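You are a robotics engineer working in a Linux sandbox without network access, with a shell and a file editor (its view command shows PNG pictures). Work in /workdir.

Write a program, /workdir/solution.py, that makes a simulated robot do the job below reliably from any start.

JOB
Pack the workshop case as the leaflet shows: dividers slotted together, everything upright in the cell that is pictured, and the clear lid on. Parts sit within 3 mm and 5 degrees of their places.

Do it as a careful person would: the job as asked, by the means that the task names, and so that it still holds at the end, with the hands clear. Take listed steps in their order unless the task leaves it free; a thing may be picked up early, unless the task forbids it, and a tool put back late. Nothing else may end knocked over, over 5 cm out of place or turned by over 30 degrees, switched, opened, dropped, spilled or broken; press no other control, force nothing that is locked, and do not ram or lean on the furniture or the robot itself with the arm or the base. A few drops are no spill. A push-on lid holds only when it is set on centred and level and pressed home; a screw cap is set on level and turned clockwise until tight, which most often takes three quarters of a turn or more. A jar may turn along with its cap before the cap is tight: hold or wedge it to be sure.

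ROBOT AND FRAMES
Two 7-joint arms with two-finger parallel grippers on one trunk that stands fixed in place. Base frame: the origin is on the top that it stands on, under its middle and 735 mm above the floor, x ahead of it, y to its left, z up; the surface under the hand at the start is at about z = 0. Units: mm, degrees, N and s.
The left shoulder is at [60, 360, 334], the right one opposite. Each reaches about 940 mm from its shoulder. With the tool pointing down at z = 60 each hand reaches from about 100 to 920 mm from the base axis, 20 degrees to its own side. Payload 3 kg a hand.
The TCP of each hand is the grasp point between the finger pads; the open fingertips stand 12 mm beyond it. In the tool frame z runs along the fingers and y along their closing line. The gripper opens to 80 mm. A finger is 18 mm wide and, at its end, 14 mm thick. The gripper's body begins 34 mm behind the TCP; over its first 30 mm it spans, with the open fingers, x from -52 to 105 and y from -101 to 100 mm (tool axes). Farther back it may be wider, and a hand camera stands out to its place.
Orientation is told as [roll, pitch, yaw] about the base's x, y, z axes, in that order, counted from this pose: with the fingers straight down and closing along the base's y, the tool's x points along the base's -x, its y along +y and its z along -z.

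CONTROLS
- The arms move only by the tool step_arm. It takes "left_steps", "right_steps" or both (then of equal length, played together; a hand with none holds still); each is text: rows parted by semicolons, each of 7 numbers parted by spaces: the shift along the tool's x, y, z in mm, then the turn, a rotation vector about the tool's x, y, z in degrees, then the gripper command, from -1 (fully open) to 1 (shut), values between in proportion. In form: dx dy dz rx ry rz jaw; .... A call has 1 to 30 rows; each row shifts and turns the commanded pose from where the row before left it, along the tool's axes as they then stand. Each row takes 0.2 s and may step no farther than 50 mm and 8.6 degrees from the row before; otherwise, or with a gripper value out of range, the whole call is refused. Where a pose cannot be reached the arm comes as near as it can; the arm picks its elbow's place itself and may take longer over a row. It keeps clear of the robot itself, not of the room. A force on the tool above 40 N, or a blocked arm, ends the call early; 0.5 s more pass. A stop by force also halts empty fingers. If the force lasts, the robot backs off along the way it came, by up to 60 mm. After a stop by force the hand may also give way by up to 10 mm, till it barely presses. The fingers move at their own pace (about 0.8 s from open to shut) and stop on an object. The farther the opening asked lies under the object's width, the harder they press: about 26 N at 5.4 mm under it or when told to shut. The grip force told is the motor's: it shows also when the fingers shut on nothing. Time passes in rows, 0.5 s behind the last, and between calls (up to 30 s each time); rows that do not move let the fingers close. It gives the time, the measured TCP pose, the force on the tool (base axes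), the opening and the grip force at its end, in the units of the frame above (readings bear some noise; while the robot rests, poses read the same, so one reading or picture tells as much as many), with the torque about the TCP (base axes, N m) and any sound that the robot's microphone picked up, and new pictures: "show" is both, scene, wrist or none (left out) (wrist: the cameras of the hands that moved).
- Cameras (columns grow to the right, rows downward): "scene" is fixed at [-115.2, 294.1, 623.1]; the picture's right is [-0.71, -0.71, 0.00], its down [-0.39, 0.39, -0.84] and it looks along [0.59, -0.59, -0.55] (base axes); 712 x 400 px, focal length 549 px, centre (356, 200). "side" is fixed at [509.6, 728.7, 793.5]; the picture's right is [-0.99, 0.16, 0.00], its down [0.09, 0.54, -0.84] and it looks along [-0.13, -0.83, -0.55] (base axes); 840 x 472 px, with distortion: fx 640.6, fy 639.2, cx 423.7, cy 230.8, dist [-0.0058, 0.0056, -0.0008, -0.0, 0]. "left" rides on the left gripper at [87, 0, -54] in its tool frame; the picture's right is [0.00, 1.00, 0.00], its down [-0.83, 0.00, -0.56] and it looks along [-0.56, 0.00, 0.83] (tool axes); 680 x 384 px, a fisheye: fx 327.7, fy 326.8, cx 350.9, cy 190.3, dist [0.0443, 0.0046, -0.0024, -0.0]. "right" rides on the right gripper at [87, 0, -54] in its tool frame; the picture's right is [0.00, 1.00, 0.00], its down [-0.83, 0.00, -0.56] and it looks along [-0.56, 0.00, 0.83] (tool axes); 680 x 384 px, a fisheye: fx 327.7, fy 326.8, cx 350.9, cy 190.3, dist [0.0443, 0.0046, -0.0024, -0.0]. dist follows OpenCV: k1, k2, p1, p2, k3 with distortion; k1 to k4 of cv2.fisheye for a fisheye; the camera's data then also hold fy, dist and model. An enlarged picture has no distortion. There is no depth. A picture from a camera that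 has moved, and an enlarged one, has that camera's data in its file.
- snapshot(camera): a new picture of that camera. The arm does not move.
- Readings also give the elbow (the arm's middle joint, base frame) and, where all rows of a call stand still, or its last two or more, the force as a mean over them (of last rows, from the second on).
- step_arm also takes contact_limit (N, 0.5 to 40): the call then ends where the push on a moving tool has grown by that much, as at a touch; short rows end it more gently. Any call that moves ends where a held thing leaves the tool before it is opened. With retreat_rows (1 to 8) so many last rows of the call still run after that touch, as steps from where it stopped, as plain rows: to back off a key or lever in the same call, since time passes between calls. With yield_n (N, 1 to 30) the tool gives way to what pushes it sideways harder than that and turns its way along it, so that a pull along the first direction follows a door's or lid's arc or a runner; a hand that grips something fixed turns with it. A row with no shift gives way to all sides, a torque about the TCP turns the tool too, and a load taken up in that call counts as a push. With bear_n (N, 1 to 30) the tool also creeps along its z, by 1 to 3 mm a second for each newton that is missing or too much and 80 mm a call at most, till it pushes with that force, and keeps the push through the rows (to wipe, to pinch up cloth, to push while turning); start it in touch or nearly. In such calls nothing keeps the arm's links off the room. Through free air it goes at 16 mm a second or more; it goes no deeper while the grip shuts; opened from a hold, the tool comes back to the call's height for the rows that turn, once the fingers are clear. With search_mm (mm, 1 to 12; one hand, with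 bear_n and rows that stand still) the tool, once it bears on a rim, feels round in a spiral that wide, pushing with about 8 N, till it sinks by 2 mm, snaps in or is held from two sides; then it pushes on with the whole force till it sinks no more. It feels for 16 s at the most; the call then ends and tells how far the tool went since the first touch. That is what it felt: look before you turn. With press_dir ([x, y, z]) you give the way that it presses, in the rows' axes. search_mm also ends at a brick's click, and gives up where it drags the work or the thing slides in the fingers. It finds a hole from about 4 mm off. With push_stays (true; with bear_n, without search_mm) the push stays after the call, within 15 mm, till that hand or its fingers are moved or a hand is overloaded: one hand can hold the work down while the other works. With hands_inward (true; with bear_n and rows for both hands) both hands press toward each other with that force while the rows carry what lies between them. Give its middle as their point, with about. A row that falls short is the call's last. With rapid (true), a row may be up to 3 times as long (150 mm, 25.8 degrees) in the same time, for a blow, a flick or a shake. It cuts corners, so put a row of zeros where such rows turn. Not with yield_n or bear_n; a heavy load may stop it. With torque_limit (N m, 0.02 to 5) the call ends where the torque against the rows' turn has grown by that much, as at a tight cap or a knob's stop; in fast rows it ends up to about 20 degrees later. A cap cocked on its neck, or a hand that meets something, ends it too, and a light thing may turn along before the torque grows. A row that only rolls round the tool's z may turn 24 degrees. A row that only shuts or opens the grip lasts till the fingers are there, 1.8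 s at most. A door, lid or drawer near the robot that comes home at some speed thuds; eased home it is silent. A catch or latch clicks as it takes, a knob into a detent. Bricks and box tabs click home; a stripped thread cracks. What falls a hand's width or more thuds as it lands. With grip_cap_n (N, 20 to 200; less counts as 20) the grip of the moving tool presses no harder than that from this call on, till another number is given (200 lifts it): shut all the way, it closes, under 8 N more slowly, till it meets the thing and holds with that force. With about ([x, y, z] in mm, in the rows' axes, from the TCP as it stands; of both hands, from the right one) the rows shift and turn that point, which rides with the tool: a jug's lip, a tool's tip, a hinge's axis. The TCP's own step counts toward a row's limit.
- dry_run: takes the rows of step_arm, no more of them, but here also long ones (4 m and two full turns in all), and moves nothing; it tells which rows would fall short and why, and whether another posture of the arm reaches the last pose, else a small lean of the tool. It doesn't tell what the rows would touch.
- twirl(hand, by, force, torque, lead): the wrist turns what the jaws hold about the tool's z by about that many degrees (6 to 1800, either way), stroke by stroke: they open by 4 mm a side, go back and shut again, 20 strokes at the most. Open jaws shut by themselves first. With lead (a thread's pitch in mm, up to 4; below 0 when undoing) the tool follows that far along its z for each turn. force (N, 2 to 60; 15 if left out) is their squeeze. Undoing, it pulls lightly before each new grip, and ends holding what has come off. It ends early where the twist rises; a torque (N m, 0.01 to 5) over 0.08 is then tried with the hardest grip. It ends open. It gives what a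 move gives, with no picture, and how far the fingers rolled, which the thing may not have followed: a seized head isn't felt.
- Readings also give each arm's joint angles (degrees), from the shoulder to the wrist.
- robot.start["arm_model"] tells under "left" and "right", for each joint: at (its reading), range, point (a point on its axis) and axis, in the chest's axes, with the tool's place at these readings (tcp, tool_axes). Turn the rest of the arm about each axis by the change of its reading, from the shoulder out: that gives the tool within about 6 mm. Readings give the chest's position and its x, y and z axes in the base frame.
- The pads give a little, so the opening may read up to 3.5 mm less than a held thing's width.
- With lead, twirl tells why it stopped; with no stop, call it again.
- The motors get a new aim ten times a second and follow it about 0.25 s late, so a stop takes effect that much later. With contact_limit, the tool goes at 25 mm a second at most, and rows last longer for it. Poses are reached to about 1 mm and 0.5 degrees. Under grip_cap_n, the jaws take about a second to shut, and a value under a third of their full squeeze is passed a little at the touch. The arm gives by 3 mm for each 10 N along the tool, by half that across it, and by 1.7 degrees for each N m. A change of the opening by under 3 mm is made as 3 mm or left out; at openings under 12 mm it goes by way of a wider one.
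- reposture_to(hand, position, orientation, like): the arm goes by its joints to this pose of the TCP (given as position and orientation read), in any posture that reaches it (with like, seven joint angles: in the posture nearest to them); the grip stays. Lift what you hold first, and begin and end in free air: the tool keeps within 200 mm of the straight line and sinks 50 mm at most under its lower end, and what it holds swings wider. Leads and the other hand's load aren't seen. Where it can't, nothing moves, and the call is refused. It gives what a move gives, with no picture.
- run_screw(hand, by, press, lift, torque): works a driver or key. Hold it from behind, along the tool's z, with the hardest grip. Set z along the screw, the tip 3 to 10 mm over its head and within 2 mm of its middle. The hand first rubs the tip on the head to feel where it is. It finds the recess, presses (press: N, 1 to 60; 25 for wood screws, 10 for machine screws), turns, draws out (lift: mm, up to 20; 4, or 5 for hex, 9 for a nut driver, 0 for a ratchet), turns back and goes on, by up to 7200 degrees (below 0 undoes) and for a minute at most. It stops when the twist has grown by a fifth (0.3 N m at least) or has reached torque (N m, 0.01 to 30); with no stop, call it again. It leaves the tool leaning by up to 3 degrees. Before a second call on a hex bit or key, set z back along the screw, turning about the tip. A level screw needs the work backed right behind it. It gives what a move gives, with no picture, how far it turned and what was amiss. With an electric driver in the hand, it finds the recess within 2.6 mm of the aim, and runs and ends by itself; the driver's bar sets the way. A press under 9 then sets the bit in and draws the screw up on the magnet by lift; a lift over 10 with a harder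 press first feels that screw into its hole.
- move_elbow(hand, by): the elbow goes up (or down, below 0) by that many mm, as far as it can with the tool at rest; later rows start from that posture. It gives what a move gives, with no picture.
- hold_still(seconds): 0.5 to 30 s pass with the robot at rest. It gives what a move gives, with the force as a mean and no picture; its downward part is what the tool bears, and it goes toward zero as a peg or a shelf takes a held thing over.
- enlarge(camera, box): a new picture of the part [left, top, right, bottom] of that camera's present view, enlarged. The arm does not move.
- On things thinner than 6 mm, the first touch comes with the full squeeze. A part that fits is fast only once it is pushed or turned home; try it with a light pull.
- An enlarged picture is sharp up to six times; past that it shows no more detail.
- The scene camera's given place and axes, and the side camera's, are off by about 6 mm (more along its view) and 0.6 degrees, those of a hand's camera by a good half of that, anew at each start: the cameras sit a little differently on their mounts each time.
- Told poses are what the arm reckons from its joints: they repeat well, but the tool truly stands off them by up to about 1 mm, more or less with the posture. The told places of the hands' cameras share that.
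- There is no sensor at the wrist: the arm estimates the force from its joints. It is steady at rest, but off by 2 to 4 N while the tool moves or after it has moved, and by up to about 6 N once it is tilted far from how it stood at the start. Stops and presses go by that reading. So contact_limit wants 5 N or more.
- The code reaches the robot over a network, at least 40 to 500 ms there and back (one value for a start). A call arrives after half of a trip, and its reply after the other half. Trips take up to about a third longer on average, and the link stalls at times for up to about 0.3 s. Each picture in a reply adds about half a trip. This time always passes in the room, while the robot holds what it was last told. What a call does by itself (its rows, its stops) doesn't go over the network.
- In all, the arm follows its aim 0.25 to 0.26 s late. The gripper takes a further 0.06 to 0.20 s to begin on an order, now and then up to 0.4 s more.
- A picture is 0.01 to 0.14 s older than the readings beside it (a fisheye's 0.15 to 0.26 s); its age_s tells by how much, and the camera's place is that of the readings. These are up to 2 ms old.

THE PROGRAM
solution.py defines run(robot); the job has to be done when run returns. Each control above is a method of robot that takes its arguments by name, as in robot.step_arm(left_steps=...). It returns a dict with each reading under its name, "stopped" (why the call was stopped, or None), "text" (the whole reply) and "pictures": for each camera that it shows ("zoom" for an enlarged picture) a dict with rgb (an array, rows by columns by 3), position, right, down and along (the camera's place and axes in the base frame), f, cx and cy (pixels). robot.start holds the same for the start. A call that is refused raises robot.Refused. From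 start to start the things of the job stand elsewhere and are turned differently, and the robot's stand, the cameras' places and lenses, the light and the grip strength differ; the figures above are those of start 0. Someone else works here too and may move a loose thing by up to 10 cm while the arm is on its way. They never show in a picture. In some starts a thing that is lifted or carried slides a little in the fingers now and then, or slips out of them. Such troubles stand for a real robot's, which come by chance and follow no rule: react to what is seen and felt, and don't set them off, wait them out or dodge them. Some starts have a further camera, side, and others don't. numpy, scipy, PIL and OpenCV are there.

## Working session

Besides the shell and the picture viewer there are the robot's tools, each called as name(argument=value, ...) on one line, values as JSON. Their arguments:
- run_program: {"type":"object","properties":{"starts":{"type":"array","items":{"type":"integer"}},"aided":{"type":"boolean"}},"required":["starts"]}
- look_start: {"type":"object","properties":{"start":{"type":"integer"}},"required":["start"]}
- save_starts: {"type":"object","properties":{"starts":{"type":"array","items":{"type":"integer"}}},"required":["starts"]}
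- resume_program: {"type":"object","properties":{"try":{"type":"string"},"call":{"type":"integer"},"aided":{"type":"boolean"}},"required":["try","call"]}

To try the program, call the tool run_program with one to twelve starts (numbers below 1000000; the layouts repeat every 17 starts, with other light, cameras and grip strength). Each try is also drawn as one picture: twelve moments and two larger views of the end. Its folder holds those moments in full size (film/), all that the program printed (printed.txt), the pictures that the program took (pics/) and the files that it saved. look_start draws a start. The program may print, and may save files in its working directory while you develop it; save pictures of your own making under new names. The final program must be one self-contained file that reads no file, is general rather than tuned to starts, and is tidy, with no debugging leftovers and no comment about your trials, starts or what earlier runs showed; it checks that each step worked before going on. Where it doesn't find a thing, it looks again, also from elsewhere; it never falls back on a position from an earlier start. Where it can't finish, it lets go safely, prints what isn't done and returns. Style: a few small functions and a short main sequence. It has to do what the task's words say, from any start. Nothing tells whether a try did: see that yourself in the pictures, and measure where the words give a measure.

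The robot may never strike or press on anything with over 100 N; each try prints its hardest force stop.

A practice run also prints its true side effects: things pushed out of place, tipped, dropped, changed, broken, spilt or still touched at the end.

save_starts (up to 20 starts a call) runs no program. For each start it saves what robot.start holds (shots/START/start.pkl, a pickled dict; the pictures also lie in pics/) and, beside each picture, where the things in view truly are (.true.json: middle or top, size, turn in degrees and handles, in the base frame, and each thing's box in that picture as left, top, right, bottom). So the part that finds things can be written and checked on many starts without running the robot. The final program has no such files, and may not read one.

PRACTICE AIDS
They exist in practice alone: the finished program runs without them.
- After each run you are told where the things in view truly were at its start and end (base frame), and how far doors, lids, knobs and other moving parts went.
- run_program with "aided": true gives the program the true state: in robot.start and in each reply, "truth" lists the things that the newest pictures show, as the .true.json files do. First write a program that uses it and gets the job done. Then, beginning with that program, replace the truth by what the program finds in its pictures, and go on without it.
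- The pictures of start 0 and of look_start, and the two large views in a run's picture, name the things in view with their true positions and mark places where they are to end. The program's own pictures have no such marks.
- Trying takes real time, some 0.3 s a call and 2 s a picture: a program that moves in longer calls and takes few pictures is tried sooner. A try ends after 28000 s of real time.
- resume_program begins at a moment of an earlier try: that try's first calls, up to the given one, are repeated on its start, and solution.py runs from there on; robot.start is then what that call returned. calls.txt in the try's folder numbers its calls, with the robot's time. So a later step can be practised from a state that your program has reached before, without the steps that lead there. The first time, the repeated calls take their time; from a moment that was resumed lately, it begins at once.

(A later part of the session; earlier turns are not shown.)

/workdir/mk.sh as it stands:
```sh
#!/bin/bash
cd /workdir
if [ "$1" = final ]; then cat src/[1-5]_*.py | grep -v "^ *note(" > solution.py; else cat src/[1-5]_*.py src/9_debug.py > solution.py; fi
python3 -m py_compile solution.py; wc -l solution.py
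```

```bash
cd /workdir; sed -n 1,310p src/5_job.py
```

```text
# ---------------------------------------------------------------- what is where

def apart(thing, a, b):
    """How far the thing lies from itself in the two poses: sideways and in height."""
    gaps = apply(a, thing.corners()) - apply(b, thing.corners())
    sideways = norm((a - b)[:2, 3]) if thing.round else norm(gaps[:, :2], axis=1).max()
    return sideways, np.abs(gaps[:, 2]).max()


def find(views, thing, others=(), slack=STANDING, lifts=(0,)):
    """Find the thing anywhere over the board, standing on it or lifted by so much; None if it is not there."""
    pose, score = max((search(views, thing, (350, -370), (210, 320), BOARD + thing.size[2] + lift, None, others)
                       for lift in lifts), key=itemgetter(1))
    view = min(views, key=lambda v: norm(v.camera[:2, 3] - pose[:2, 3]) - 1000 * v.share(thing, pose))
    pose, support = fit(view, thing, pose, slack)
    return pose if score + support > .7 and score > .25 else None


def refind(view, thing, span, slack=STANDING, lifts=(0,)):
    """Measure the thing within span of where it is expected; None if it is not there."""
    pose, support = fit(view, thing, thing.pose, slack)
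    if support < .8:
        *middle, top, _, _, yaw = figures(thing.pose)
        yaws = yaw + min(3, 180 / norm(thing.size[:2])) * np.arange(-span // 4, span // 4 + 1)
        start, score = max((search([view], thing, middle, span, top + lift, [yaw] if thing.round else yaws)
                            for lift in lifts), key=itemgetter(1))
        if score > .35:
            pose, support = max((pose, support), fit(view, thing, start, slack), key=itemgetter(1))
    return pose if support > .4 else None


class Scene:
    held = None

    def __init__(self):
        self.case, self.parts, self.leaflet, self.room = make_case(), make_parts(), make_leaflet(), make_room()
        self.lid, self.packed, self.area, self.wood = self.parts[-1], [], None, None

    def obstacles(self, *but):
        return [thing for thing in (self.room, self.leaflet, self.case, *self.parts)
                if thing.pose is not None and thing not in (self.held, *but)]

    def loose(self):
        return [part for part in self.parts if part not in (self.held, *self.packed)]

    def locate(self, thing, pose):
        """Note where a thing is. The case has its front toward the robot, and takes its contents along."""
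        if pose is None:
            raise Trouble(f'the {thing.name} is not where it was looked for')
        if thing is self.case:
            pose = pose if pose[0, 1] > 0 else pose @ frame(yaw=180)
            for part in self.packed:
                part.pose = pose @ inv(thing.pose) @ part.pose
        thing.pose = pose

    def take_stock(self, view):
        """Note how far the things are spread at the start, where the dividers' racks are, and the wood's colour."""
        self.area = np.vstack([apply(part.pose, part.corners()) for part in self.parts])[:, :2]
        self.room.blocks += [(*(part.pose @ frame(end * part.size[0]))[:2, 3], 16, 18, BOARD + 8, 0, 0)
                             for part in self.parts if part.thin for end in (-.32, .32)]
        rim = view.project(apply(self.case.pose, rectangle(227, 115)[:, :3]))[0]
        self.wood = np.median(sample(view.rgb, rim[None])[0], axis=0)

    def lookalikes(self, part):
        """Boxes round what could be mistaken for the part."""
        def colour(thing):
            return thing.tint if thing.coloured else thing.thin

        boxes = [other.box(other.pose) for other in self.parts if other is not part and colour(other) == colour(part)]
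        boxes.append((self.leaflet.pose @ frame(-12, lean=20) @ frame(z=150), (0, 900, 300)))
        for side in (-1, 1) if part.thin else ():
            boxes += [(self.case.pose @ frame(y=side * 57.5), (233, 5, 0)),
                      (self.case.pose @ frame(side * 113.5), (5, 121, 0))]
        return [(pose, np.add(size, 4)) for pose, size in boxes]

    def hunt_for(self, part, views):
        """Find a part that has gone astray, whichever side of it is up."""
        boxes = self.lookalikes(part)
        pose, score, side = max(((*hunt(views, side, self.wood, boxes, self.area), side)
                                 for side in (part, part.flat) if side), key=itemgetter(1))
        x, y, z, roll, lean, yaw = figures(pose)
        if abs(roll) < 7 and abs(lean) < (7 if part.small else 2):
            pose = frame(x, y, z if z > BOARD + side.size[2] + 2.5 else BOARD + side.size[2], yaw=yaw)
        note('hunt', part.name, figures(pose), score, side is part, tr(part, pose))
        self.locate(part, pose @ inv(side.shift) if score > .25 else None)

    def case_seen(self, view):
        """The case and its contents as one thing, without the edges that are hidden in this view."""
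        case, edges, coloured = copy(self.case), [self.case.edges], [False] * len(self.case.edges)
        for part in self.packed:
            own = part.edges[part.edges[:, 4] != 0] if part.thin else part.edges
            pose = inv(self.case.pose) @ part.pose
            edges.append(np.c_[apply(pose, own[:, :3]), own[:, 3:] @ pose[:3, :3].T].round(2))
            coloured += [not part.thin] * len(own)
        boxes = [part.box(raised(part.pose, -1)) for part in self.packed if not part.thin]
        clear = view.past(boxes, apply(case.pose, np.vstack(edges)[:, :3]))
        case.edges, case.coloured = np.vstack(edges)[clear], np.array(coloured)[clear]
        case.pose = frame(*case.pose[:2, 3], BOARD + case.size[2], yaw=figures(case.pose)[5])
        case.tint = brightness if boxes else WOOD
        return case

    def settle(self, part, pose, tolerance=3.3):
        """Note where a part that is let go has come to rest; if that is its place, it is packed."""
        self.locate(part, pose)
        seat = self.case.pose @ part.place
        x, y, _, _, _, yaw = figures(inv(seat) @ pose)
        level_pose, turn = seat @ frame(x, y, yaw=yaw), (yaw + part.symmetry / 2) % part.symmetry - part.symmetry / 2
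        note('result', np.array([x, y, turn, apart(part, pose, level_pose)[1]]))
        if np.hypot(x, y) < tolerance and (part.round or abs(turn) < 6) and apart(part, pose, level_pose)[1] < 6:
            part.pose = seat if part.thin else level_pose
            self.packed.append(part)

    def has_room(self, thing, pose, margin):
        """Whether the thing could stand there with this margin all round."""
        x, y = (np.linspace(-half, half, int(half)) for half in np.divide(thing.size[:2], 2) + margin)
        ground = apply(pose, np.dstack(np.meshgrid(x, y, 0)).reshape(-1, 3))
        covers = (depth_inside(block, other.pose, ground)
                  for other in self.obstacles(thing.whole, *self.packed) for block in other.blocks)
        return not any(np.any((inside > -1) & (top > BOARD + 1)) for inside, top in covers)

    def free_spots(self, part):
        """Where on the board the part could stand with room around it, the nearest spots first."""
        low, high = self.area.min(0), self.area.max(0)
        spots = sorted(product(*map(np.arange, low + 2, high, (12, 12))), key=lambda s: norm(s - part.pose[:2, 3]))
        for spot, yaw in product(spots, figures(self.case.pose)[5] + np.arange(0, part.symmetry, 90)):
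            pose = frame(*spot, BOARD + part.size[2], yaw=yaw)
            corners = apply(pose, part.corners())[:, :2]
            if np.all((corners > low) & (corners < high)) and self.has_room(part, pose, 11 if part.whole.small else 3):
                yield pose


# ---------------------------------------------------------------- fitting parts in

def slot_in(arm, seat):
    """Set a divider on the rim beside its grooves, sweep it across them end by end, and press it home."""
    def goal(along, across, lift):
        return seat @ frame(along, across, lift) @ inv(arm.grip)

    def height():
        return (inv(seat) @ arm.pose @ arm.grip)[2, 3]

    arm.go(goal(0, -2.5, CASE_DEPTH + 4))
    if not arm.move(goal(0, -2.5, CASE_DEPTH - 5), step=1, contact_limit=6):
        return False
    rim = height()
    note('rim', figures(inv(seat) @ arm.pose @ arm.grip))
    corners = [(1.2, -2.5), (1.2, 2.5), (-1.2, 2.5), (-1.2, -2.5)] * 2
    arm.move(*[goal(*corner, rim - 1 - (k + 1) // 2) for k, corner in enumerate(corners)],
             goal(0, 0, rim - 6), step=1)
    for _ in range(2):
        arm.move(goal(0, 0, rim - CASE_DEPTH - 4), step=2.5, contact_limit=8)
        stop = height()
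        note('sunk', rim - stop)
        if rim - stop > CASE_DEPTH - 2.5:
            return True
        arm.move(*[goal(x, y / 2, stop - 1 - k / 2) for k, (x, y) in enumerate(corners)], goal(0, 0, stop), step=1)
    return False


def level(arm, case, place):
    """Press a divider that has swung in the fingers on the wall that runs along it, so that it is level again."""
    wall = place.copy()
    wall[:2, 3] = (0, 57.5) if arm.load.size[0] > 200 else (np.copysign(113.5, place[0, 3]), 0)
    wall = raised(case @ wall, CASE_DEPTH)
    arm.go(raised(wall, 25) @ inv(arm.grip))
    if arm.move(raised(wall, -12) @ inv(arm.grip), step=2, contact_limit=26):
        x, y, _, _, _, yaw = figures(arm.pose @ arm.grip)
        arm.grip = inv(arm.pose) @ frame(x, y, wall[2, 3], yaw=yaw)
    arm.go(raised(arm.pose, 30))


def lower_in(arm, seat, drop):
    """Lower a part to its seat, or as near to it as the fingers get; wiggle it if it meets an edge."""
    for wiggle in (1.5, 0):
        arm.move(raised(seat, drop or -3) @ inv(arm.grip), step=3, contact_limit=6)
        note('left', figures(inv(seat) @ arm.pose @ arm.grip), drop)
        if (arm.pose @ arm.grip - seat)[2, 3] < drop + 3:
            return True
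        if wiggle:
            corners = wiggle * np.array([(1, 1), (-1, 1), (-1, -1), (1, -1), (1, 1), (0, 0)])
            arm.move(*[frame(x, y, -1.5) @ arm.pose for x, y in corners], step=1)
    return False


# ---------------------------------------------------------------- the job

class Job(Scene):
    def __init__(self, robot):
        super().__init__()
        self.right = Arm(robot, 'right', (60, -360, 334), (-135, 135), frame(420, -540, 450), (420, -380, 230),
                         ((0, 16), (-55, 36), (55, 36)), frame(425, -130, 260, roll=70))
        self.left = Arm(robot, 'left', (60, 360, 334), (-275, 55), frame(400, 250, 360, yaw=-90), (400, -150, 230),
                        ((-90, 4), (-180, 8), (-260, 28)), frame(425, -130, 260, roll=20, yaw=180))
        self.refused, self.surveys, self.setbacks = robot.Refused, 0, 0

    @property
    def holder(self):
        return next((arm for arm in (self.left, self.right) if arm.load), None)

    @property
    def held(self):
        return self.holder and self.holder.load.whole

    def use(self, arm):
        """Get the other arm out of the way."""
        other = self.left if arm is self.right else self.right
        if norm((other.pose - other.rest)[:3, 3]) > 10:
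            other.travel(other.rest, self.obstacles())
            if other is self.left and abs(other.joints[2]) > 60:
                other.straighten()

    def prepare(self, arm):
        self.use(arm)
        if not arm.calibrated:
            self.calibrate(arm)

    def overview(self, ys=(-540, -370, -200)):
        """Pictures of the board from above, each time from a slightly different place."""
        self.use(self.right)
        x, shift = ((425, 0), (455, 35), (405, -35))[self.surveys % 3]
        views = []
        for y in np.add(ys, shift):
            self.right.travel(frame(x, y, 310, lean=28) @ DOWN, self.obstacles())
            views.append(self.right.look(np.array([(110, y - 230, 40), (590, y + 230, 40)])))
        return views

    def survey(self):
        """Look the whole board over and note where everything is. Returns the views."""
        self.surveys += 1
        if not self.right.calibrated:
            self.locate(self.case, find(self.overview([-370]), self.case, (), ROUGHLY, (-6, 0, 6)))
            self.calibrate(self.right)
        views = self.overview()
        if self.leaflet.pose is None:
            self.leaflet.pose = search(views, self.leaflet, (550, -370), 80, 0, np.arange(-15, 15, .5))[0]
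        self.locate(self.case, refind(views[1], self.case_seen(views[1]), 110))
        found = [self.case]
        for part in self.loose():
            pose = None if part.astray else find(views, part, found)
            part.astray = pose is None and self.area is not None
            if not part.astray:
                self.locate(part, pose)
                found.append(part)
        if self.area is None:
            self.take_stock(views[1])
        return views

    def look_round(self, part):
        """Pictures of the part from four sides."""
        arm, views, middle = self.right, [], part.box(part.pose)[0][:3, 3]
        half = min(part.size[0] / 2, 80) + 30
        for dx, dy in ((0, -150), (-100, 0), (0, 150), (100, 0)):
            pose = frame(middle[0] + dx, middle[1] + dy, 270, lean=32 + dx / 7) @ DOWN @ frame(*-arm.eye[:3, 3])
            arm.travel(arm.nearest_clear(pose, self.obstacles()), self.obstacles())
            views.append(arm.look(middle + half * np.array(list(product((-1, 1), (-1, 1), (0,))))))
        return views

    def track_down(self, part):
        """Find out how a part lies that has gone astray: it may be in its place, or stand on the board."""
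        self.hunt_for(part, self.survey())
        self.hunt_for(part, self.look_round(part))
        x, y, top, _, _, yaw = figures(part.pose)
        standing = frame(x, y, BOARD + part.size[2], yaw=yaw)
        if slant(part.pose) < 1 and top < standing[2, 3] + 5 and self.has_room(part, standing, -3 * (not part.thin)):
            part.pose, part.astray = standing, False
        else:
            self.settle(part, part.pose, tolerance=5)

    def find_case(self, arm):
        """Measure the case from close by; returns the view and how far the case has moved."""
        view, expected = arm.look(apply(self.case.pose, self.case.corners())), self.case.pose
        self.locate(self.case, refind(view, self.case_seen(view), 8))
        return view, apart(self.case, self.case.pose, expected)[0]

    def calibrate(self, arm):
        """Work out how the hand's camera sits from how it sees the case from three sides."""
        seen = []
        for yaw, lean in arm.outlooks:
            pose = frame(*self.case.pose[:3, 3], 0, lean, yaw) @ DOWN
            pose = pose @ frame(*-apply(arm.eye, np.array([[0, 0, 230 + 10 * self.setbacks]]))[0])
            arm.travel(arm.nearest_clear(pose, self.obstacles()), self.obstacles())
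            view = arm.look(apply(self.case.pose, self.case.corners(15)))
            pose = refind(view, self.case_seen(view), 20, ROUGHLY, range(-12, 13, 3))
            if pose is None:
                raise Trouble('the case is not where it was')
            seen.append((view.camera, inv(view.camera) @ pose))

        def misfit(x):
            case = frame(x[6], x[7], BOARD + self.case.size[2], yaw=x[8])
            errors = [figures(inv(case) @ camera @ frame(*x[:6]) @ pose) for camera, pose in seen]
            return np.r_[(errors / np.repeat((.4, .1), 3)).ravel(), x[:6] / np.repeat((4, .5), 3)]

        result = least_squares(misfit, np.r_[np.zeros(6), figures(pose)[[0, 1, 5]]])
        note('mount', result.x[:6], np.abs(result.fun).max())
        if np.abs(result.fun).max() > 5:
            raise Trouble('the views of the case do not agree')
        arm.mount, arm.calibrated = frame(*result.x[:6]), True

    def plan_draw(self):
        """The arm that can draw a case that stands too near outward, its first pose, and how far; or None."""
        shifts = range(int(CASE_DISTANCE - self.case.pose[0, 3]), 8, -2)
        shift = next((s for s in shifts if self.has_room(self.case, self.case.pose @ frame(y=s), 4)), 0)
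        for arm, lean in product((self.right, self.left), range(0, 53, 4)) if shift else ():
            start = self.case.pose @ frame(y=38, yaw=90) @ grip_pose(lean, 0, 12)
            if not arm.load and arm.reaches(start) and headroom(start, 42, self.obstacles()) > 0:
                return arm, start, shift

    def draw_case(self, arm, start, shift):
```

```bash
cd /workdir; sed -n 310,590p src/5_job.py; cat src/9_debug.py; cat v/torture.py
```

```text
    def draw_case(self, arm, start, shift):
        """Draw the case outward with two fingers behind its far wall."""
        self.prepare(arm)
        arm.gap = 42
        arm.travel(raised(start, 40), self.obstacles())
        if self.find_case(arm)[1] > 4 or arm.move(start, step=5, contact_limit=7):
            raise Trouble('the fingers do not get into the case')
        arm.move(frame(*self.case.pose[:3, 1] * (8 + shift)) @ start, step=3)
        arm.go(frame(x=-6) @ arm.pose, frame(-6, 0, 40) @ arm.pose)
        self.locate(self.case, self.case.pose @ frame(y=shift))
        self.find_case(arm)

    def pick(self, part, plan):
        """Grip the part and lift it. One that stands upright is first measured from close by."""
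        arm, twist = plan.arm, frame(yaw=plan.twist)
        self.prepare(arm)
        arm.gap = plan.gap
        arm.travel(backed(part.pose @ twist @ plan.grip, 50), self.obstacles())
        if not part.whole.astray:
            expected = part.pose
            self.locate(part, refind(arm.look(apply(part.pose, part.corners(12))), part, 12))
            if apart(part, part.pose, expected)[0] > 5:
                raise Trouble(f'the {part.name} has been moved')
        arm.grasp(part, part.pose @ twist, plan.grip)
        arm.go(raised(arm.pose, 100 if part.whole.astray else 50))

    def hand_over(self, divider, give, take):
        """Pinch a divider that lies flat by its edges, and pass it to the other hand."""
        giver, taker = give.arm, take.arm
        self.prepare(taker)
        self.pick(divider.flat.at(divider.pose @ divider.flat.shift), give)
        giver.travel(giver.meeting @ inv(giver.grip), self.obstacles())
        pose, taker.gap = giver.pose @ giver.grip @ inv(divider.flat.shift), 24
        taker.travel(backed(pose @ take.grip, 50), self.obstacles())
        taker.grasp(divider, pose, take.grip)
        giver.load = None
        giver.set_gap(44)
        giver.go(giver.pose @ frame(z=-60))

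    def sight(self, arm):
        """Measure how the held part sits in the fingers, and where the case is. Returns whether that worked."""
        part = copy(arm.load)
        outline = apply(arm.grip, part.corners(8))
        outline[:, 0] = np.maximum(outline[:, 0], -40)
        view = arm.look(apply(arm.pose, outline), at_load=True)
        part.pose = arm.pose @ arm.grip
        pose = refind(view, part, 12, HELD if part.small else HELD_LEVEL, (0,) if part.thin else (0, -4, -8))
        if pose is not None:
            arm.grip = inv(arm.pose) @ pose
        if self.find_case(arm)[1] > 6:
            raise Trouble('the case has been moved')
        return pose is not None

    def put_in(self, arm, turn, drop):
        """Bring the held part over its place, aim it from two heights, and fit it in."""
        part = arm.load
        place = part.place @ turn
        entry = max(part.size[2] - place[2, 3], drop)

        def goal(lift):
            return raised(self.case.pose @ place, lift) @ inv(arm.grip)

        def fits(bias):
            for lift in (8, 4):
                if not self.sight(arm):
                    return False
                arm.go(goal(entry + lift))
            seat = self.case.pose @ place
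            if part.thin:
                return slot_in(arm, seat @ frame(bias))
            drop = drop_heights(part, seat, inv(arm.grip), self.obstacles())
            return drop < entry + 4 and lower_in(arm, seat, drop)

        self.use(arm)
        arm.travel(goal(entry + 30), self.obstacles())
        for bias in (0, .8, -.8):
            if part.thin and (bias or part.astray):
                level(arm, self.case.pose, place)
            arm.go(goal(entry + 30))
            if fits(bias):
                return self.let_go_in_case(arm)
            arm.go(raised(arm.pose, (goal(entry + 30) - arm.pose)[2, 3]))
        self.set_down(arm)
        raise Trouble(f'the {part.name} does not go in')

    def let_go_in_case(self, arm):
        """Let go of the part, the lid after a firm push, and see whether it lies in its place."""
        part = arm.load
        if part is self.lid:
            arm.move(*[raised(arm.pose, -9)] * 3, arm.pose, step=1.5)
        place = inv(self.case.pose) @ arm.pose @ arm.grip
        place = frame(*part.place[:3, 3], yaw=figures(place)[5])
        part.pose, part.astray = self.case.pose @ place, True
        arm.release()
        view = arm.look(apply(part.pose, part.corners())) if part is self.lid else self.find_case(arm)[0]
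        part.pose = self.case.pose @ place
        self.settle(part, refind(view, part, 8, LOOSELY, range(0, 30, 7)))

    def plan(self, part, target=None, moved=None, to=None):
        """A grip that brings the part to the target, or else to its place, if one thing were moved or gone."""
        obstacles, start = self.obstacles(part.whole, moved), part.pose
        if moved is part:
            start = to
        elif to is not None:
            obstacles.append(moved.at(to))
        arms = (self.left, self.right) if part.size[0] > 200 else (self.right, self.left)
        target = self.case.pose @ part.place if target is None else target
        return plan_grip(arms, part, start, target, obstacles, variety=4 * max(self.setbacks - 1, 0))

    def shifts(self, part):
        """Things that can be gripped, each with the spots from which the part is nearer to being packed."""
        movable = [thing for thing in self.loose() if not (thing.thin or thing.astray) and self.plan(thing, thing.pose)]
        movable.sort(key=lambda thing: norm((thing.pose - part.pose)[:2, 3]))
        for target, thing in product((None, part.pose), movable):
            if target is None if thing is part else self.plan(part, target, thing):
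                yield thing, (spot for spot in self.free_spots(thing) if self.plan(part, target, thing, spot))
        for thing in movable:
            if thing is not part and norm((thing.pose - part.pose)[:2, 3]) < 150:
                yield thing, (spot for spot in self.free_spots(thing) if norm((spot - part.pose)[:2, 3]) > 200)

    def make_way(self, part):
        """Shift the part to where it can be gripped better, or a thing that keeps the hand from it."""
        for thing, spots in self.shifts(part):
            for spot in spots:
                plan = self.plan(thing, spot)
                if plan:
                    self.pick(thing, plan)
                    return self.set_down(plan.arm, [spot])
        raise Trouble(f'no grip brings the {part.name} to its place')

    def set_down(self, arm, spots=()):
        """Set the held part down on the board, at one of these spots or else at the nearest free one."""
        part = arm.load
        for spot in chain(spots, self.free_spots(part)):
            if way := plan_release(arm, spot, self.obstacles()):
                part.pose = spot @ way[0]
                self.use(arm)
                arm.travel(raised(part.pose, 52) @ inv(arm.grip), self.obstacles())
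                if arm.touch_down(part.pose @ inv(arm.grip)) > 8:
                    raise Trouble(f'something is in the way where the {part.name} was to stand')
                return arm.release()
        raise Trouble(f'there is no room to set the {part.name} down')

    def plan_rescue(self, part, ahead=True):
        """How to set a fallen part down upright, or so that it can be righted next: stand-in, grip and spot."""
        def can_be_righted(pose):
            return self.plan_handover(part.at(pose)) if part.thin else self.plan_rescue(part.at(pose), False)

        for stand_in in stand_ins(part):
            upright = slant(stand_in.shift) < 45
            if (upright or ahead) and self.plan(stand_in, stand_in.pose):
                for spot in islice(self.free_spots(stand_in), 0, None, 1 if upright or part.thin else 5):
                    plan = self.plan(stand_in, spot)
                    if plan and (upright or can_be_righted(spot @ inv(stand_in.shift))):
                        return stand_in, plan, spot

    def plan_handover(self, divider):
        """Only on the board does the one notch of a short divider show for sure which edge is its top."""
        sure = divider.size[0] > 200 or divider.pose[2, 3] < BOARD + 8
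        return sure and slant(divider.pose) > 50 and plan_handover(
            (self.left, self.right), divider, self.case.pose @ divider.place, self.obstacles(divider.whole))

    def pushes(self, part):
        """Heading, length and offset of the pushes that let a flat divider be handed over, then of random ones."""
        if part.thin and slant(part.pose) > 50:
            x, y, _, _, _, yaw = figures(part.pose @ part.flat.shift)
            for length, turn in product(range(10, 90, 10), range(0, 360, 90)):
                midway, end = (frame(x, y, BOARD + 3, yaw=yaw + turn) @ frame(share * length, yaw=-turn)
                               for share in (.5, 1))
                if (self.has_room(part.flat, midway, -5) and self.has_room(part.flat, end, -1)
                        and self.plan_handover(part.at(end @ inv(part.flat.shift)))):
                    yield yaw + turn, length + 3, 0
        for heading in DICE.normal(np.degrees(np.arctan2(*-part.pose[1::-1, 2])), 70, 60):
            yield heading, 25, DICE.uniform(-.4, .4) * part.thin

    def nudge(self, part):
        """Push a part that cannot be gripped, near its top, with the side of the shut fingers."""
        skin = apply(part.pose, surface(part.box(part.pose)[1], part.round)[:, :3])
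        level = max(skin[:, 2].max() - 12, skin[:, 2].min(), BOARD)
        skin = skin[skin[:, 2] >= level]
        point = Thing(part.name, (1, 1, 1), None, None, 360, depths=(0,))
        point.whole, point.small, point.sheet, point.turns = part, False, True, np.array([90, 270])
        for heading, length, offset in self.pushes(part):
            aim = frame(*(skin.mean(0) + offset * part.size[0] * part.pose[:3, 0])[:2], level, yaw=heading)
            along, across, _ = apply(inv(aim), skin).T
            start = aim @ frame(along[np.abs(across) < 14].min(initial=0) - 19)
            if plan := self.plan(point.at(start), start @ frame(length + 5)):
                arm, plan.arm.gap = plan.arm, 0
                self.use(arm)
                arm.travel(raised(start @ plan.grip, 30), self.obstacles())
                if arm.touch_down(start @ plan.grip) < 3:
                    clear = raised(arm.pose, 1.3)
                    arm.move(clear, frame(*start[:3, 0] * (length + 5)) @ clear, step=3, contact_limit=10)
                return arm.go(raised(arm.pose, 50))
        raise Trouble(f'the {part.name} lies where the hands do not get at it')

    def rescue(self, part):
        """One step that brings a fallen part upright onto the board, or a divider upright into a hand."""
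        if DICE.random() < (self.setbacks - 2) / 10:    # the same grip would only fail again
            self.nudge(part)
        elif plan := part.thin and slant(part.pose) <= 50 and self.plan(part):
            self.pick(part, plan)
        elif plans := part.thin and self.plan_handover(part):
            self.hand_over(part, *plans)
        elif move := self.plan_rescue(part):
            stand_in, plan, spot = move
            self.pick(stand_in, plan)
            self.set_down(plan.arm, [spot])
        else:
            self.nudge(part)

    def advance(self, part):
        """One step that brings the part to its place, or at least nearer to it."""
        arm, draw = self.holder, self.plan_draw()
        if draw and self.setbacks < 4:
            self.draw_case(*draw)
        elif arm:
            if way := arm.load is part and plan_release(arm, self.case.pose @ part.place, self.obstacles()):
                self.put_in(arm, *way)
            else:
                self.set_down(arm)
        elif part.astray:
            self.track_down(part)
            if part.astray and part not in self.packed:
                self.rescue(part)
        elif plan := self.plan(part):
            self.pick(part, plan)
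        else:
            self.make_way(part)

    def withdraw(self):
        """Raise both hands clear; one that has lost its load opens first."""
        for arm in (self.left, self.right):
            if arm.load and not arm.holds():
                arm.load.whole.astray, arm.load = True, None
                arm.set_gap(20)
            arm.move(raised(arm.pose, max(140 - arm.pose[2, 3], 0)))

    def pack(self, part):
        """Pack this part, looking everything over anew after each setback. Returns whether it is packed."""
        self.setbacks, unsure = 0, self.area is None
        for _ in range(40):
            if part in self.packed or self.setbacks > 9:
                break
            try:
                if unsure:
                    self.withdraw()
                    self.survey()
                else:
                    self.advance(part)
                unsure = False
            except (Trouble, self.refused) as trouble:
                print(trouble)
                self.setbacks, unsure = self.setbacks + 1, True
        return part in self.packed

    def stand_clear(self):
        """Set down what is still held, and bring both hands to rest."""
        for _ in range(3):
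            try:
                self.withdraw()
                if self.holder:
                    self.set_down(self.holder)
                self.use(self.left)
                return self.use(self.right)
            except (Trouble, self.refused) as trouble:
                print(trouble)


def run(robot):
    job = Job(robot)
    for part in job.parts:
        if not job.pack(part):
            break
    job.stand_clear()
    missing = [part.name for part in job.parts if part not in job.packed]
    print('Not packed: ' + ', '.join(missing) if missing else 'The case is packed and its lid is on.')


# DEBUG
import pickle, time, traceback
np.set_printoptions(precision=2, suppress=True, linewidth=220)
LOG = []; CALLS = []; TRUTH = {}; OUT = open('log.txt', 'w'); N = [0]; NOW = [0]; JOB = []
def say(*a): print(*a, file=OUT, flush=True)
def note(*a): say('   note', *[round(x, 1) if isinstance(x, float) else x for x in a])
TN = {'case': 'workshop case', 'lid': 'clear lid'}
def tr(thing, pose):
    w = TN.get(thing.name, thing.name).split()
    c = [t for t in TRUTH.get('t', []) if w[0] in t['name'] and w[-1] in t['name']]
    if not c: return ''
    t = min(c, key=lambda t: norm(np.array(t['centre'][:2]) - pose[:2, 3]))
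    return 'TRUE %s top %s yaw %s tilt %s' % (t['centre'][:2], t['foot_top_z'][1], t['yaw'], t['tilt'])
class Proxy:
    def __init__(s, r): s.r = r; s.start = r.start; s.Refused = r.Refused
    def __getattr__(s, n):
        def f(**k):
            r = getattr(s.r, n)(**k); N[0] += 1; CALLS.append((n, k, {a: b for a, b in r.items() if a != 'pictures'})); NOW[0] = r.get('t', NOW[0])
            if r.get('truth') and r.get('pictures'):
                t = r['truth']; TRUTH['t'] = t['things'] if isinstance(t, dict) else t
            if n == 'reposture_to' or (r.get('right_elbow') and r['right_elbow'][1] < -525 and n == 'step_arm'): say('   !elbow call', N[0], n, r['right_elbow'], r['right_joint angles'])
            if r.get('stopped'): say('   !stop call', N[0], r['stopped'][:230])
            for line in r.get('text', '').split('\n'):
                if any(w in line for w in ('sound', 'heard', 'microphone', 'click', 'thud', 'out of reach', 'short by', 'leant', 'struck', 'lean on')): say('   !text call', N[0], line[:190])
            return r
        return f
_fit = fit
def fit(view, thing, pose, slack, window=3):
    p, s = _fit(view, thing, pose, slack, window); views = [view]
    LOG.append(dict(call=views[0].call, calls=[v.call for v in views], name=thing.name, camera=views[0].camera, start=pose, pose=p, slack=slack, support=s))
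    if not QUIET[0]: say('   fit', views[0].call, thing.name, figures(p), 'd', figures(inv(pose) @ p), 'sup %.2f' % s, 'score %.2f' % SCORE[0], tr(thing, p))
    LOG[-1].update(score=SCORE[0], true=tr(thing, p), quiet=QUIET[0]); SCORE[0] = 0
    return p, s
_search = search
def search(views, thing, *a, **k):
    p, s = _search(views, thing, *a, **k)
    SCORE[0] = max(SCORE[0], s)
    return p, s
QUIET = [0]; SCORE = [0]
_look = Arm.look
def look(s, *a, **k):
    v = _look(s, *a, **k); v.call = N[0]; v.tool = s.pose
    np.savez_compressed('view%03d.npz' % N[0], rgb=np.uint8(v.rgb * 255 + .5), camera=v.camera, f=v.f, centre=v.centre, tool=s.pose, free=v.free)
    return v
Arm.look = look
def wrap(name, quiet=0):
    old = getattr(Job, name)
    def new(s, *a, **k):
        d = []
        for x in a:
            if isinstance(x, Thing): d.append(x.name)
            if isinstance(x, Arm): d.append('%s %s gap %.1f' % (x.side, x.load and x.load.name, x.opening))
            if isinstance(x, Plan) and name == 'pick':
                g = x.grip; d.append('%s yaw %.0f lean %.0f off %s twist %s gap %s' % (x.arm.side, x.arm.heading(a[0].pose @ g), figures(g @ DOWN)[4], g[:3, 3], x.twist, x.gap))
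        if name == 'put_in': d.append('yaw %.0f drop %.1f' % (a[0].heading(s.case.pose @ a[0].load.place @ a[1] @ inv(a[0].grip)), a[2]))
        if name != 'advance': say('%s [call %d t %.0f]' % (name, N[0], NOW[0]), *d)
        QUIET[0] += quiet
        try: r = old(s, *a, **k)
        except Trouble as t:
            if name in ('advance', 'survey'): say('   TROUBLE call', N[0], t)
            raise
        finally: QUIET[0] -= quiet
        if name == 'survey': say('    ', '; '.join('%s %s' % (p.name[:8], figures(p.pose)[[0, 1, 5]].round(1)) for p in [s.leaflet, s.case] + s.parts if p not in s.packed and not p.astray), 'ASTRAY', [p.name for p in s.loose() if p.astray])
        return r
    setattr(Job, name, new)
for n_ in ('calibrate', 'pick', 'put_in', 'set_down', 'make_way', 'advance', 'draw_case', 'track_down', 'rescue', 'hand_over', 'nudge'): wrap(n_)
wrap('survey', 1)
HUNTS = []; _hf = Scene.hunt_for
def hunt_for(s, part, views):
    HUNTS.append(dict(index=s.parts.index(part), calls=[v.call for v in views], boxes=s.lookalikes(part), wood=s.wood, area=s.area, truth=TRUTH.get('t'),
                      poses=[p.pose for p in s.parts], case=s.case.pose, leaflet=s.leaflet.pose, blocks=s.room.blocks, packed=[s.parts.index(p) for p in s.packed]))
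    try: _hf(s, part, views); HUNTS[-1]['pose'] = part.pose
    finally: pickle.dump(HUNTS, open('hunts.pkl', 'wb'))
Scene.hunt_for = hunt_for
_run = run
def run(robot):
    t0 = time.time()
    try: _run(Proxy(robot))
    except Exception: say(traceback.format_exc()); print('EXC', traceback.format_exc()[-200:])
    finally: pickle.dump(LOG, open('log.pkl', 'wb')); pickle.dump(CALLS, open('calls.pkl', 'wb')); say('END t', NOW[0], 'calls', N[0], 'real %.0f' % (time.time() - t0))

# TORTURE
RND = np.random.default_rng()
def drop_travel(arm, goal, obstacles, lo=0., hi=1.):
    got = []
    old = arm.go; arm.go = lambda *p: got.extend(p)
    _travel(arm, goal, obstacles); arm.go = old
    poses = arm.pose, *got
    rows = [row for a, b in zip(poses, poses[1:]) for row in rows_between(a, b, 1, 45)]
    k = int(RND.uniform(lo, hi) * len(rows)); jaw = 1 - (arm.load.width + 14) / 40
    rows = rows[:k] + [' '.join(r.split()[:6] + ['%.3f' % jaw]) for r in rows[k:k + 3]]
    say('DROP', arm.load.name, k, len(rows), len(poses))
    for f in range(0, len(rows), 30): arm.read(arm.robot.step_arm(**{arm.side + '_steps': ';'.join(rows[f:f + 30])}))
    arm.set_gap(arm.load.width + 14); arm.set_gap(0)
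    raise Trouble('dropped on purpose')
_travel = Arm.travel; ARMED = [None]; DONE = set()
def travel(arm, goal, obstacles, **k):
    if ARMED[0] is not None and arm.load is ARMED[0]:
        ARMED[0] = None
        drop_travel(arm, goal, obstacles, *SPAN)
    return _travel(arm, goal, obstacles, **k)
Arm.travel = travel
_put = Job.put_in
def put_in(s, arm, *a):
    i = s.parts.index(arm.load)
    if i not in DONE:
        DONE.add(i)
        if RND.random() < DROPS.get(i, 0): ARMED[0] = arm.load
    return _put(s, arm, *a)
Job.put_in = put_in
_pack = Job.pack
def pack(s, part):
    if s.parts.index(part) >= LAST: return False
    ok = _pack(s, part); say('PACKED' if ok else 'GAVE UP', part.name)
    return ok
Job.pack = pack
_wd = Job.withdraw
def withdraw(s):
    if s.setbacks > 4: s.setbacks = 99
    return _wd(s)
Job.withdraw = withdraw
```

```bash
cd /workdir; cat mc.py; cat la.sh lq.sh; time python3 mc.py
```

```text
"""offline planner check: mc.py [n seed]"""
import time, sys, pickle, random
exec(''.join(open(f'src/{n}.py').read() for n in ('1_things', '2_vision', '3_arm', '4_plan', '5_job')))
note = lambda *a: None
class Rb:
    class Refused(Exception): pass
START = pickle.load(open('shots/0/start.pkl', 'rb'))
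B = {0: (307, -370, 0), 1: (250, -363, 1), 2: (287, -369, 1.3), 3: (298, -374, 1.6), 4: (263, -375, 1.9), 5: (290, -375, .9)}
LF = {0: (544, -371, 0), 1: (521, -373, 5.5), 2: (545, -370, 0), 3: (545, -370, 0), 4: (527, -362, -2), 5: (546, -393, 0)}
N = dict(zip(['case', 'long divider', 's0', 's1', 's2', 'pink cube', 'yellow cube', 'green cube', 'blue cube', 'timer', 'pin tub', 'red roll', 'magnet tub', 'green roll', 'lid'],
 [(307,-370,90),(402,-205,0),(457,-105,0),(457,-155,0),(322,-155,0),(492,-550,0),(327,-632,0),(242,-550,0),(492,-632,0),(327,-550,-90),(409,-632,0),(409,-550,0),(232,-102,0),(242,-632,0),(467,-370,-90)]))
FAKE = View.__new__(View); FAKE.camera = frame(300, -370, 500) @ DOWN; FAKE.f = 300; FAKE.centre = np.array([300, 300]); FAKE.rgb = np.ones((600, 600, 3), np.float32)
class Sim(Job):
    def use(s, arm): pass
    def withdraw(s): pass
    def survey(s): pass
    def draw_case(s, arm, start, shift):
        s.locate(s.case, s.case.pose @ frame(y=shift)); s.out.append("DRAW %s %d" % (arm.side, shift))
    def pick(s, part, plan):
        if s.tick(part): raise Trouble('moved')
        arm = plan.arm; arm.pose = part.pose @ frame(yaw=plan.twist) @ plan.grip; arm.load = part; arm.grip = inv(plan.grip)
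        s.out.append('%s %s ψ%.0f θ%.0f' % (part.name[:7], arm.side[0], arm.heading(arm.pose), figures(arm.pose @ DOWN)[4]))
    def put_in(s, arm, turn, drop):
        if s.tick(s.case): raise Trouble('case moved')
        p = arm.load; p.pose = s.case.pose @ p.place @ turn; s.packed.append(p); arm.load = None
        s.out[-1] += '→%.0f d%.0f' % (arm.heading(p.pose @ inv(arm.grip)), drop)
    def set_down(s, arm, spots=()):
        part = arm.load
        if part.thin: s.out.append('DIVIDER DOWN'); raise RuntimeError('divider')
        for spot in chain(spots, s.free_spots(part)):
            turn, drop = plan_release(arm, spot, s.obstacles()) or (None, np.inf)
            if drop < 3: part.pose = spot @ turn; arm.load = None; s.out[-1] += '→ASIDE%s' % spot[:2, 3].round(); return
        raise Trouble('no room')
    def tick(s, nxt):
        s.n += 1
        if s.n != s.when: return
        for _ in range(300):
            th = random.choice([nxt] * 20 + [s.case] + [t for t in s.loose() if not t.thin])
            if th.thin: continue
            a, d = random.uniform(0, 6.283), random.uniform(28, 100)
            pose = frame(d * np.cos(a), d * np.sin(a)) @ th.pose @ frame(yaw=random.uniform(-s.turn, s.turn) * (1 if th.small else .3))
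            g = np.array(list(product(np.linspace(-.5, .5, 60) * (th.size[0] + 10), np.linspace(-.5, .5, 30) * (th.size[1] + 10), [0]))); g = apply(pose, g)
            loc = apply(inv(s.board), g)
            if np.any(np.abs(loc[:, 0] - 60) > 175) or np.any(np.abs(loc[:, 1]) > 320): continue
            if any(np.any(depth_inside((0, 0, *o.size[:2], 0, 0, 0), o.pose, g)[0] >= 0) for o in [s.case] + s.loose() if o is not th): continue
            if np.any(depth_inside(s.leaflet.blocks[0], s.leaflet.pose, g)[0] >= 0): continue
            s.locate(th, pose); s.out.append('<%s to %s>' % (th.name, figures(pose)[[0, 1, 5]].round())); return True
def setup(lay, when):
    rb = Rb(); rb.start = START; j = Sim(rb); j.out = []; j.n = 0; j.when = when; k = 0; j.turn = 15
    j.board = frame(*B[lay][:2], yaw=B[lay][2])
    for th in [j.case] + j.parts:
        n = N[th.name] if th.name in N else N['s%d' % k]; k += th.name not in N
        th.pose = j.board @ frame(n[0] - 307, n[1] + 370, 8 + th.size[2], yaw=n[2] + 180 * (th is j.case))
    j.leaflet.pose = frame(*LF[lay][:2], yaw=LF[lay][2]); j.take_stock(FAKE)
    return j
def finish(j):
    import io, contextlib
    for p in j.parts:
        f = io.StringIO()
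        try:
            with contextlib.redirect_stdout(f): ok = j.pack(p)
        except RuntimeError: ok = False
        if not ok: j.out.append('FAIL ' + f.getvalue()[-100:]); return False, j.out
    return True, j.out
if __name__ == '__main__':
    if len(sys.argv) == 1:
        for lay in range(6):
            t0 = time.time(); ok, out = finish(setup(lay, -5)); print(lay, ok, '; '.join(out), '%.0fs' % (time.time() - t0))
        j = setup(1, -5); y = j.parts[5]; y.pose = frame(291, -617, 54, yaw=1); t0 = time.time(); ok, out = finish(j); print('deadlock', ok, '; '.join(out), '%.0fs' % (time.time() - t0))
    else:
        random.seed(int(sys.argv[2])); bad = 0
        for i in range(int(sys.argv[1])):
            lay = random.choice([0] * 6 + [1, 2, 3, 4, 5]); t0 = time.time(); ok, out = finish(setup(lay, random.choice(range(1, 29))))
            if not ok or time.time() - t0 > 25: bad += not ok; print(i, 'L', lay, ok, [o for o in out if o[0] == '<'], out[-3:], '%.0fs' % (time.time() - t0), flush=True)
        print('bad', bad)
#!/bin/bash
# la.sh run: actions only
./lq.sh $1 200 | grep -v "note rim\|note sunk\|^survey\|note result\|^track\|^rescue\|heard: \|^calib\|on purpose\|^END" | awk '/note hunt/ {h++; if (h==2) print; next} {print; h=0}' | sed -E 's/ note hunt//; s/\[call ([0-9]+) t [0-9]+\]/@\1/; s/ twist 0//; s/\.([0-9])[0-9]/.\1/g' | cut -c1-${2:-135}
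#!/bin/bash
# lq.sh run: log without fits
grep -v "^   fit\|!stop.*changed by as much\|^     \|note mount\|!elbow" runs/$1/log.txt | sed -E 's/ +/ /g; s/\[ /[/g' | cut -c1-${2:-170}
0 True long di l ψ-180 θ16→-270 d0; short d r ψ0 θ16→-0 d0; short d r ψ0 θ16→-0 d0; short d r ψ0 θ16→-0 d0; pink cu r ψ0 θ16→-0 d0; yellow  r ψ90 θ36→90 d0; green c r ψ0 θ16→-0 d16; blue cu r ψ-90 θ0→ASIDE[ 497. -619.]; blue cu r ψ-90 θ4→-0 d16; pin tub r ψ60 θ36→15 d0; timer r ψ0 θ24→-0 d18; red rol r ψ0 θ24→-0 d28; magnet  r ψ-30 θ20→-30 d0; green r r ψ60 θ36→30 d6; lid l ψ-270 θ24→-270 d0 12s
1 True DRAW right 25; long di l ψ-179 θ16→-269 d0; short d r ψ1 θ16→1 d0; short d r ψ1 θ16→1 d0; short d r ψ1 θ16→1 d0; pink cu r ψ1 θ16→1 d0; yellow  r ψ-89 θ0→ASIDE[ 423. -554.]; yellow  r ψ91 θ20→1 d16; green c r ψ1 θ32→1 d16; blue cu r ψ91 θ28→-89 d0; pin tub r ψ61 θ28→31 d1; timer r ψ1 θ32→1 d16; red rol r ψ1 θ32→1 d28; magnet  r ψ-14 θ28→-14 d0; green r r ψ46 θ52→46 d13; lid l ψ-269 θ16→-269 d0 19s
2 True long di l ψ-179 θ16→-269 d0; short d r ψ1 θ16→1 d0; short d r ψ1 θ16→1 d0; short d r ψ1 θ16→1 d0; pink cu r ψ1 θ16→1 d0; yellow  r ψ91 θ32→1 d16; green c r ψ1 θ20→1 d16; blue cu r ψ84 θ28→-89 d0; pin tub r ψ61 θ32→31 d1; timer r ψ1 θ28→1 d18; red rol r ψ1 θ28→1 d28; magnet  r ψ1 θ24→1 d0; green r r ψ46 θ44→46 d6; lid l ψ-269 θ16→-269 d0 6s
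3 True long di l ψ-178 θ16→-268 d0; short d r ψ2 θ16→2 d0; short d r ψ2 θ16→2 d0; short d r ψ2 θ16→2 d0; pink cu r ψ2 θ16→2 d0; yellow  r ψ92 θ36→2 d16; green c r ψ2 θ16→2 d16; blue cu r ψ-88 θ0→ASIDE[ 480. -637.]; blue cu r ψ92 θ40→-88 d0; pin tub r ψ62 θ36→17 d0; timer r ψ2 θ28→2 d18; red rol r ψ-13 θ24→-13 d28; magnet  r ψ-28 θ20→-28 d0; green r r ψ62 θ40→47 d5; lid l ψ-268 θ20→-268 d0 13s
4 True DRAW right 22; long di l ψ-178 θ16→-268 d0; short d r ψ2 θ16→2 d0; short d r ψ2 θ16→2 d0; short d r ψ2 θ16→2 d0; pink cu r ψ2 θ16→2 d0; yellow  r ψ85 θ32→2 d16; green c r ψ2 θ28→2 d16; blue cu r ψ92 θ36→-88 d0; pin tub r ψ62 θ36→17 d0; timer r ψ2 θ28→2 d18; red rol r ψ2 θ28→2 d28; magnet  r ψ2 θ24→2 d0; green r r ψ-88 θ0→ASIDE[ 203. -627.]; green r r ψ47 θ44→47 d6; lid l ψ-268 θ16→-268 d0 8s
5 True long di l ψ-179 θ16→-269 d0; short d r ψ1 θ16→1 d0; short d r ψ1 θ16→1 d0; short d r ψ1 θ16→1 d0; pink cu r ψ1 θ16→1 d0; yellow  r ψ91 θ36→1 d15; green c r ψ1 θ20→1 d16; blue cu r ψ-89 θ0→ASIDE[ 475. -625.]; blue cu r ψ98 θ24→-89 d0; pin tub r ψ61 θ36→16 d0; timer r ψ1 θ28→1 d18; red rol r ψ1 θ28→1 d28; magnet  r ψ1 θ24→1 d0; green r r ψ61 θ52→61 d13; lid l ψ-269 θ20→-269 d0 12s
deadlock True DRAW right 25; long di l ψ-179 θ16→-269 d0; short d r ψ1 θ16→1 d0; short d r ψ1 θ16→1 d0; short d r ψ1 θ16→1 d0; pink cu r ψ1 θ16→1 d0; pin tub r ψ46 θ48→ASIDE[ 363. -626.]; yellow  r ψ84 θ16→1 d16; green c r ψ1 θ32→1 d16; blue cu r ψ91 θ28→-89 d0; pin tub r ψ61 θ32→31 d1; timer r ψ1 θ32→1 d16; red rol r ψ1 θ32→1 d28; magnet  r ψ-14 θ28→-14 d0; green r r ψ46 θ52→46 d13; lid l ψ-269 θ16→-269 d0 13s
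real	1m22.837s
user	1m19.482s
sys	0m3.470s
```

```bash
cd /workdir; ./mk.sh
```

```text
1466 solution.py
```

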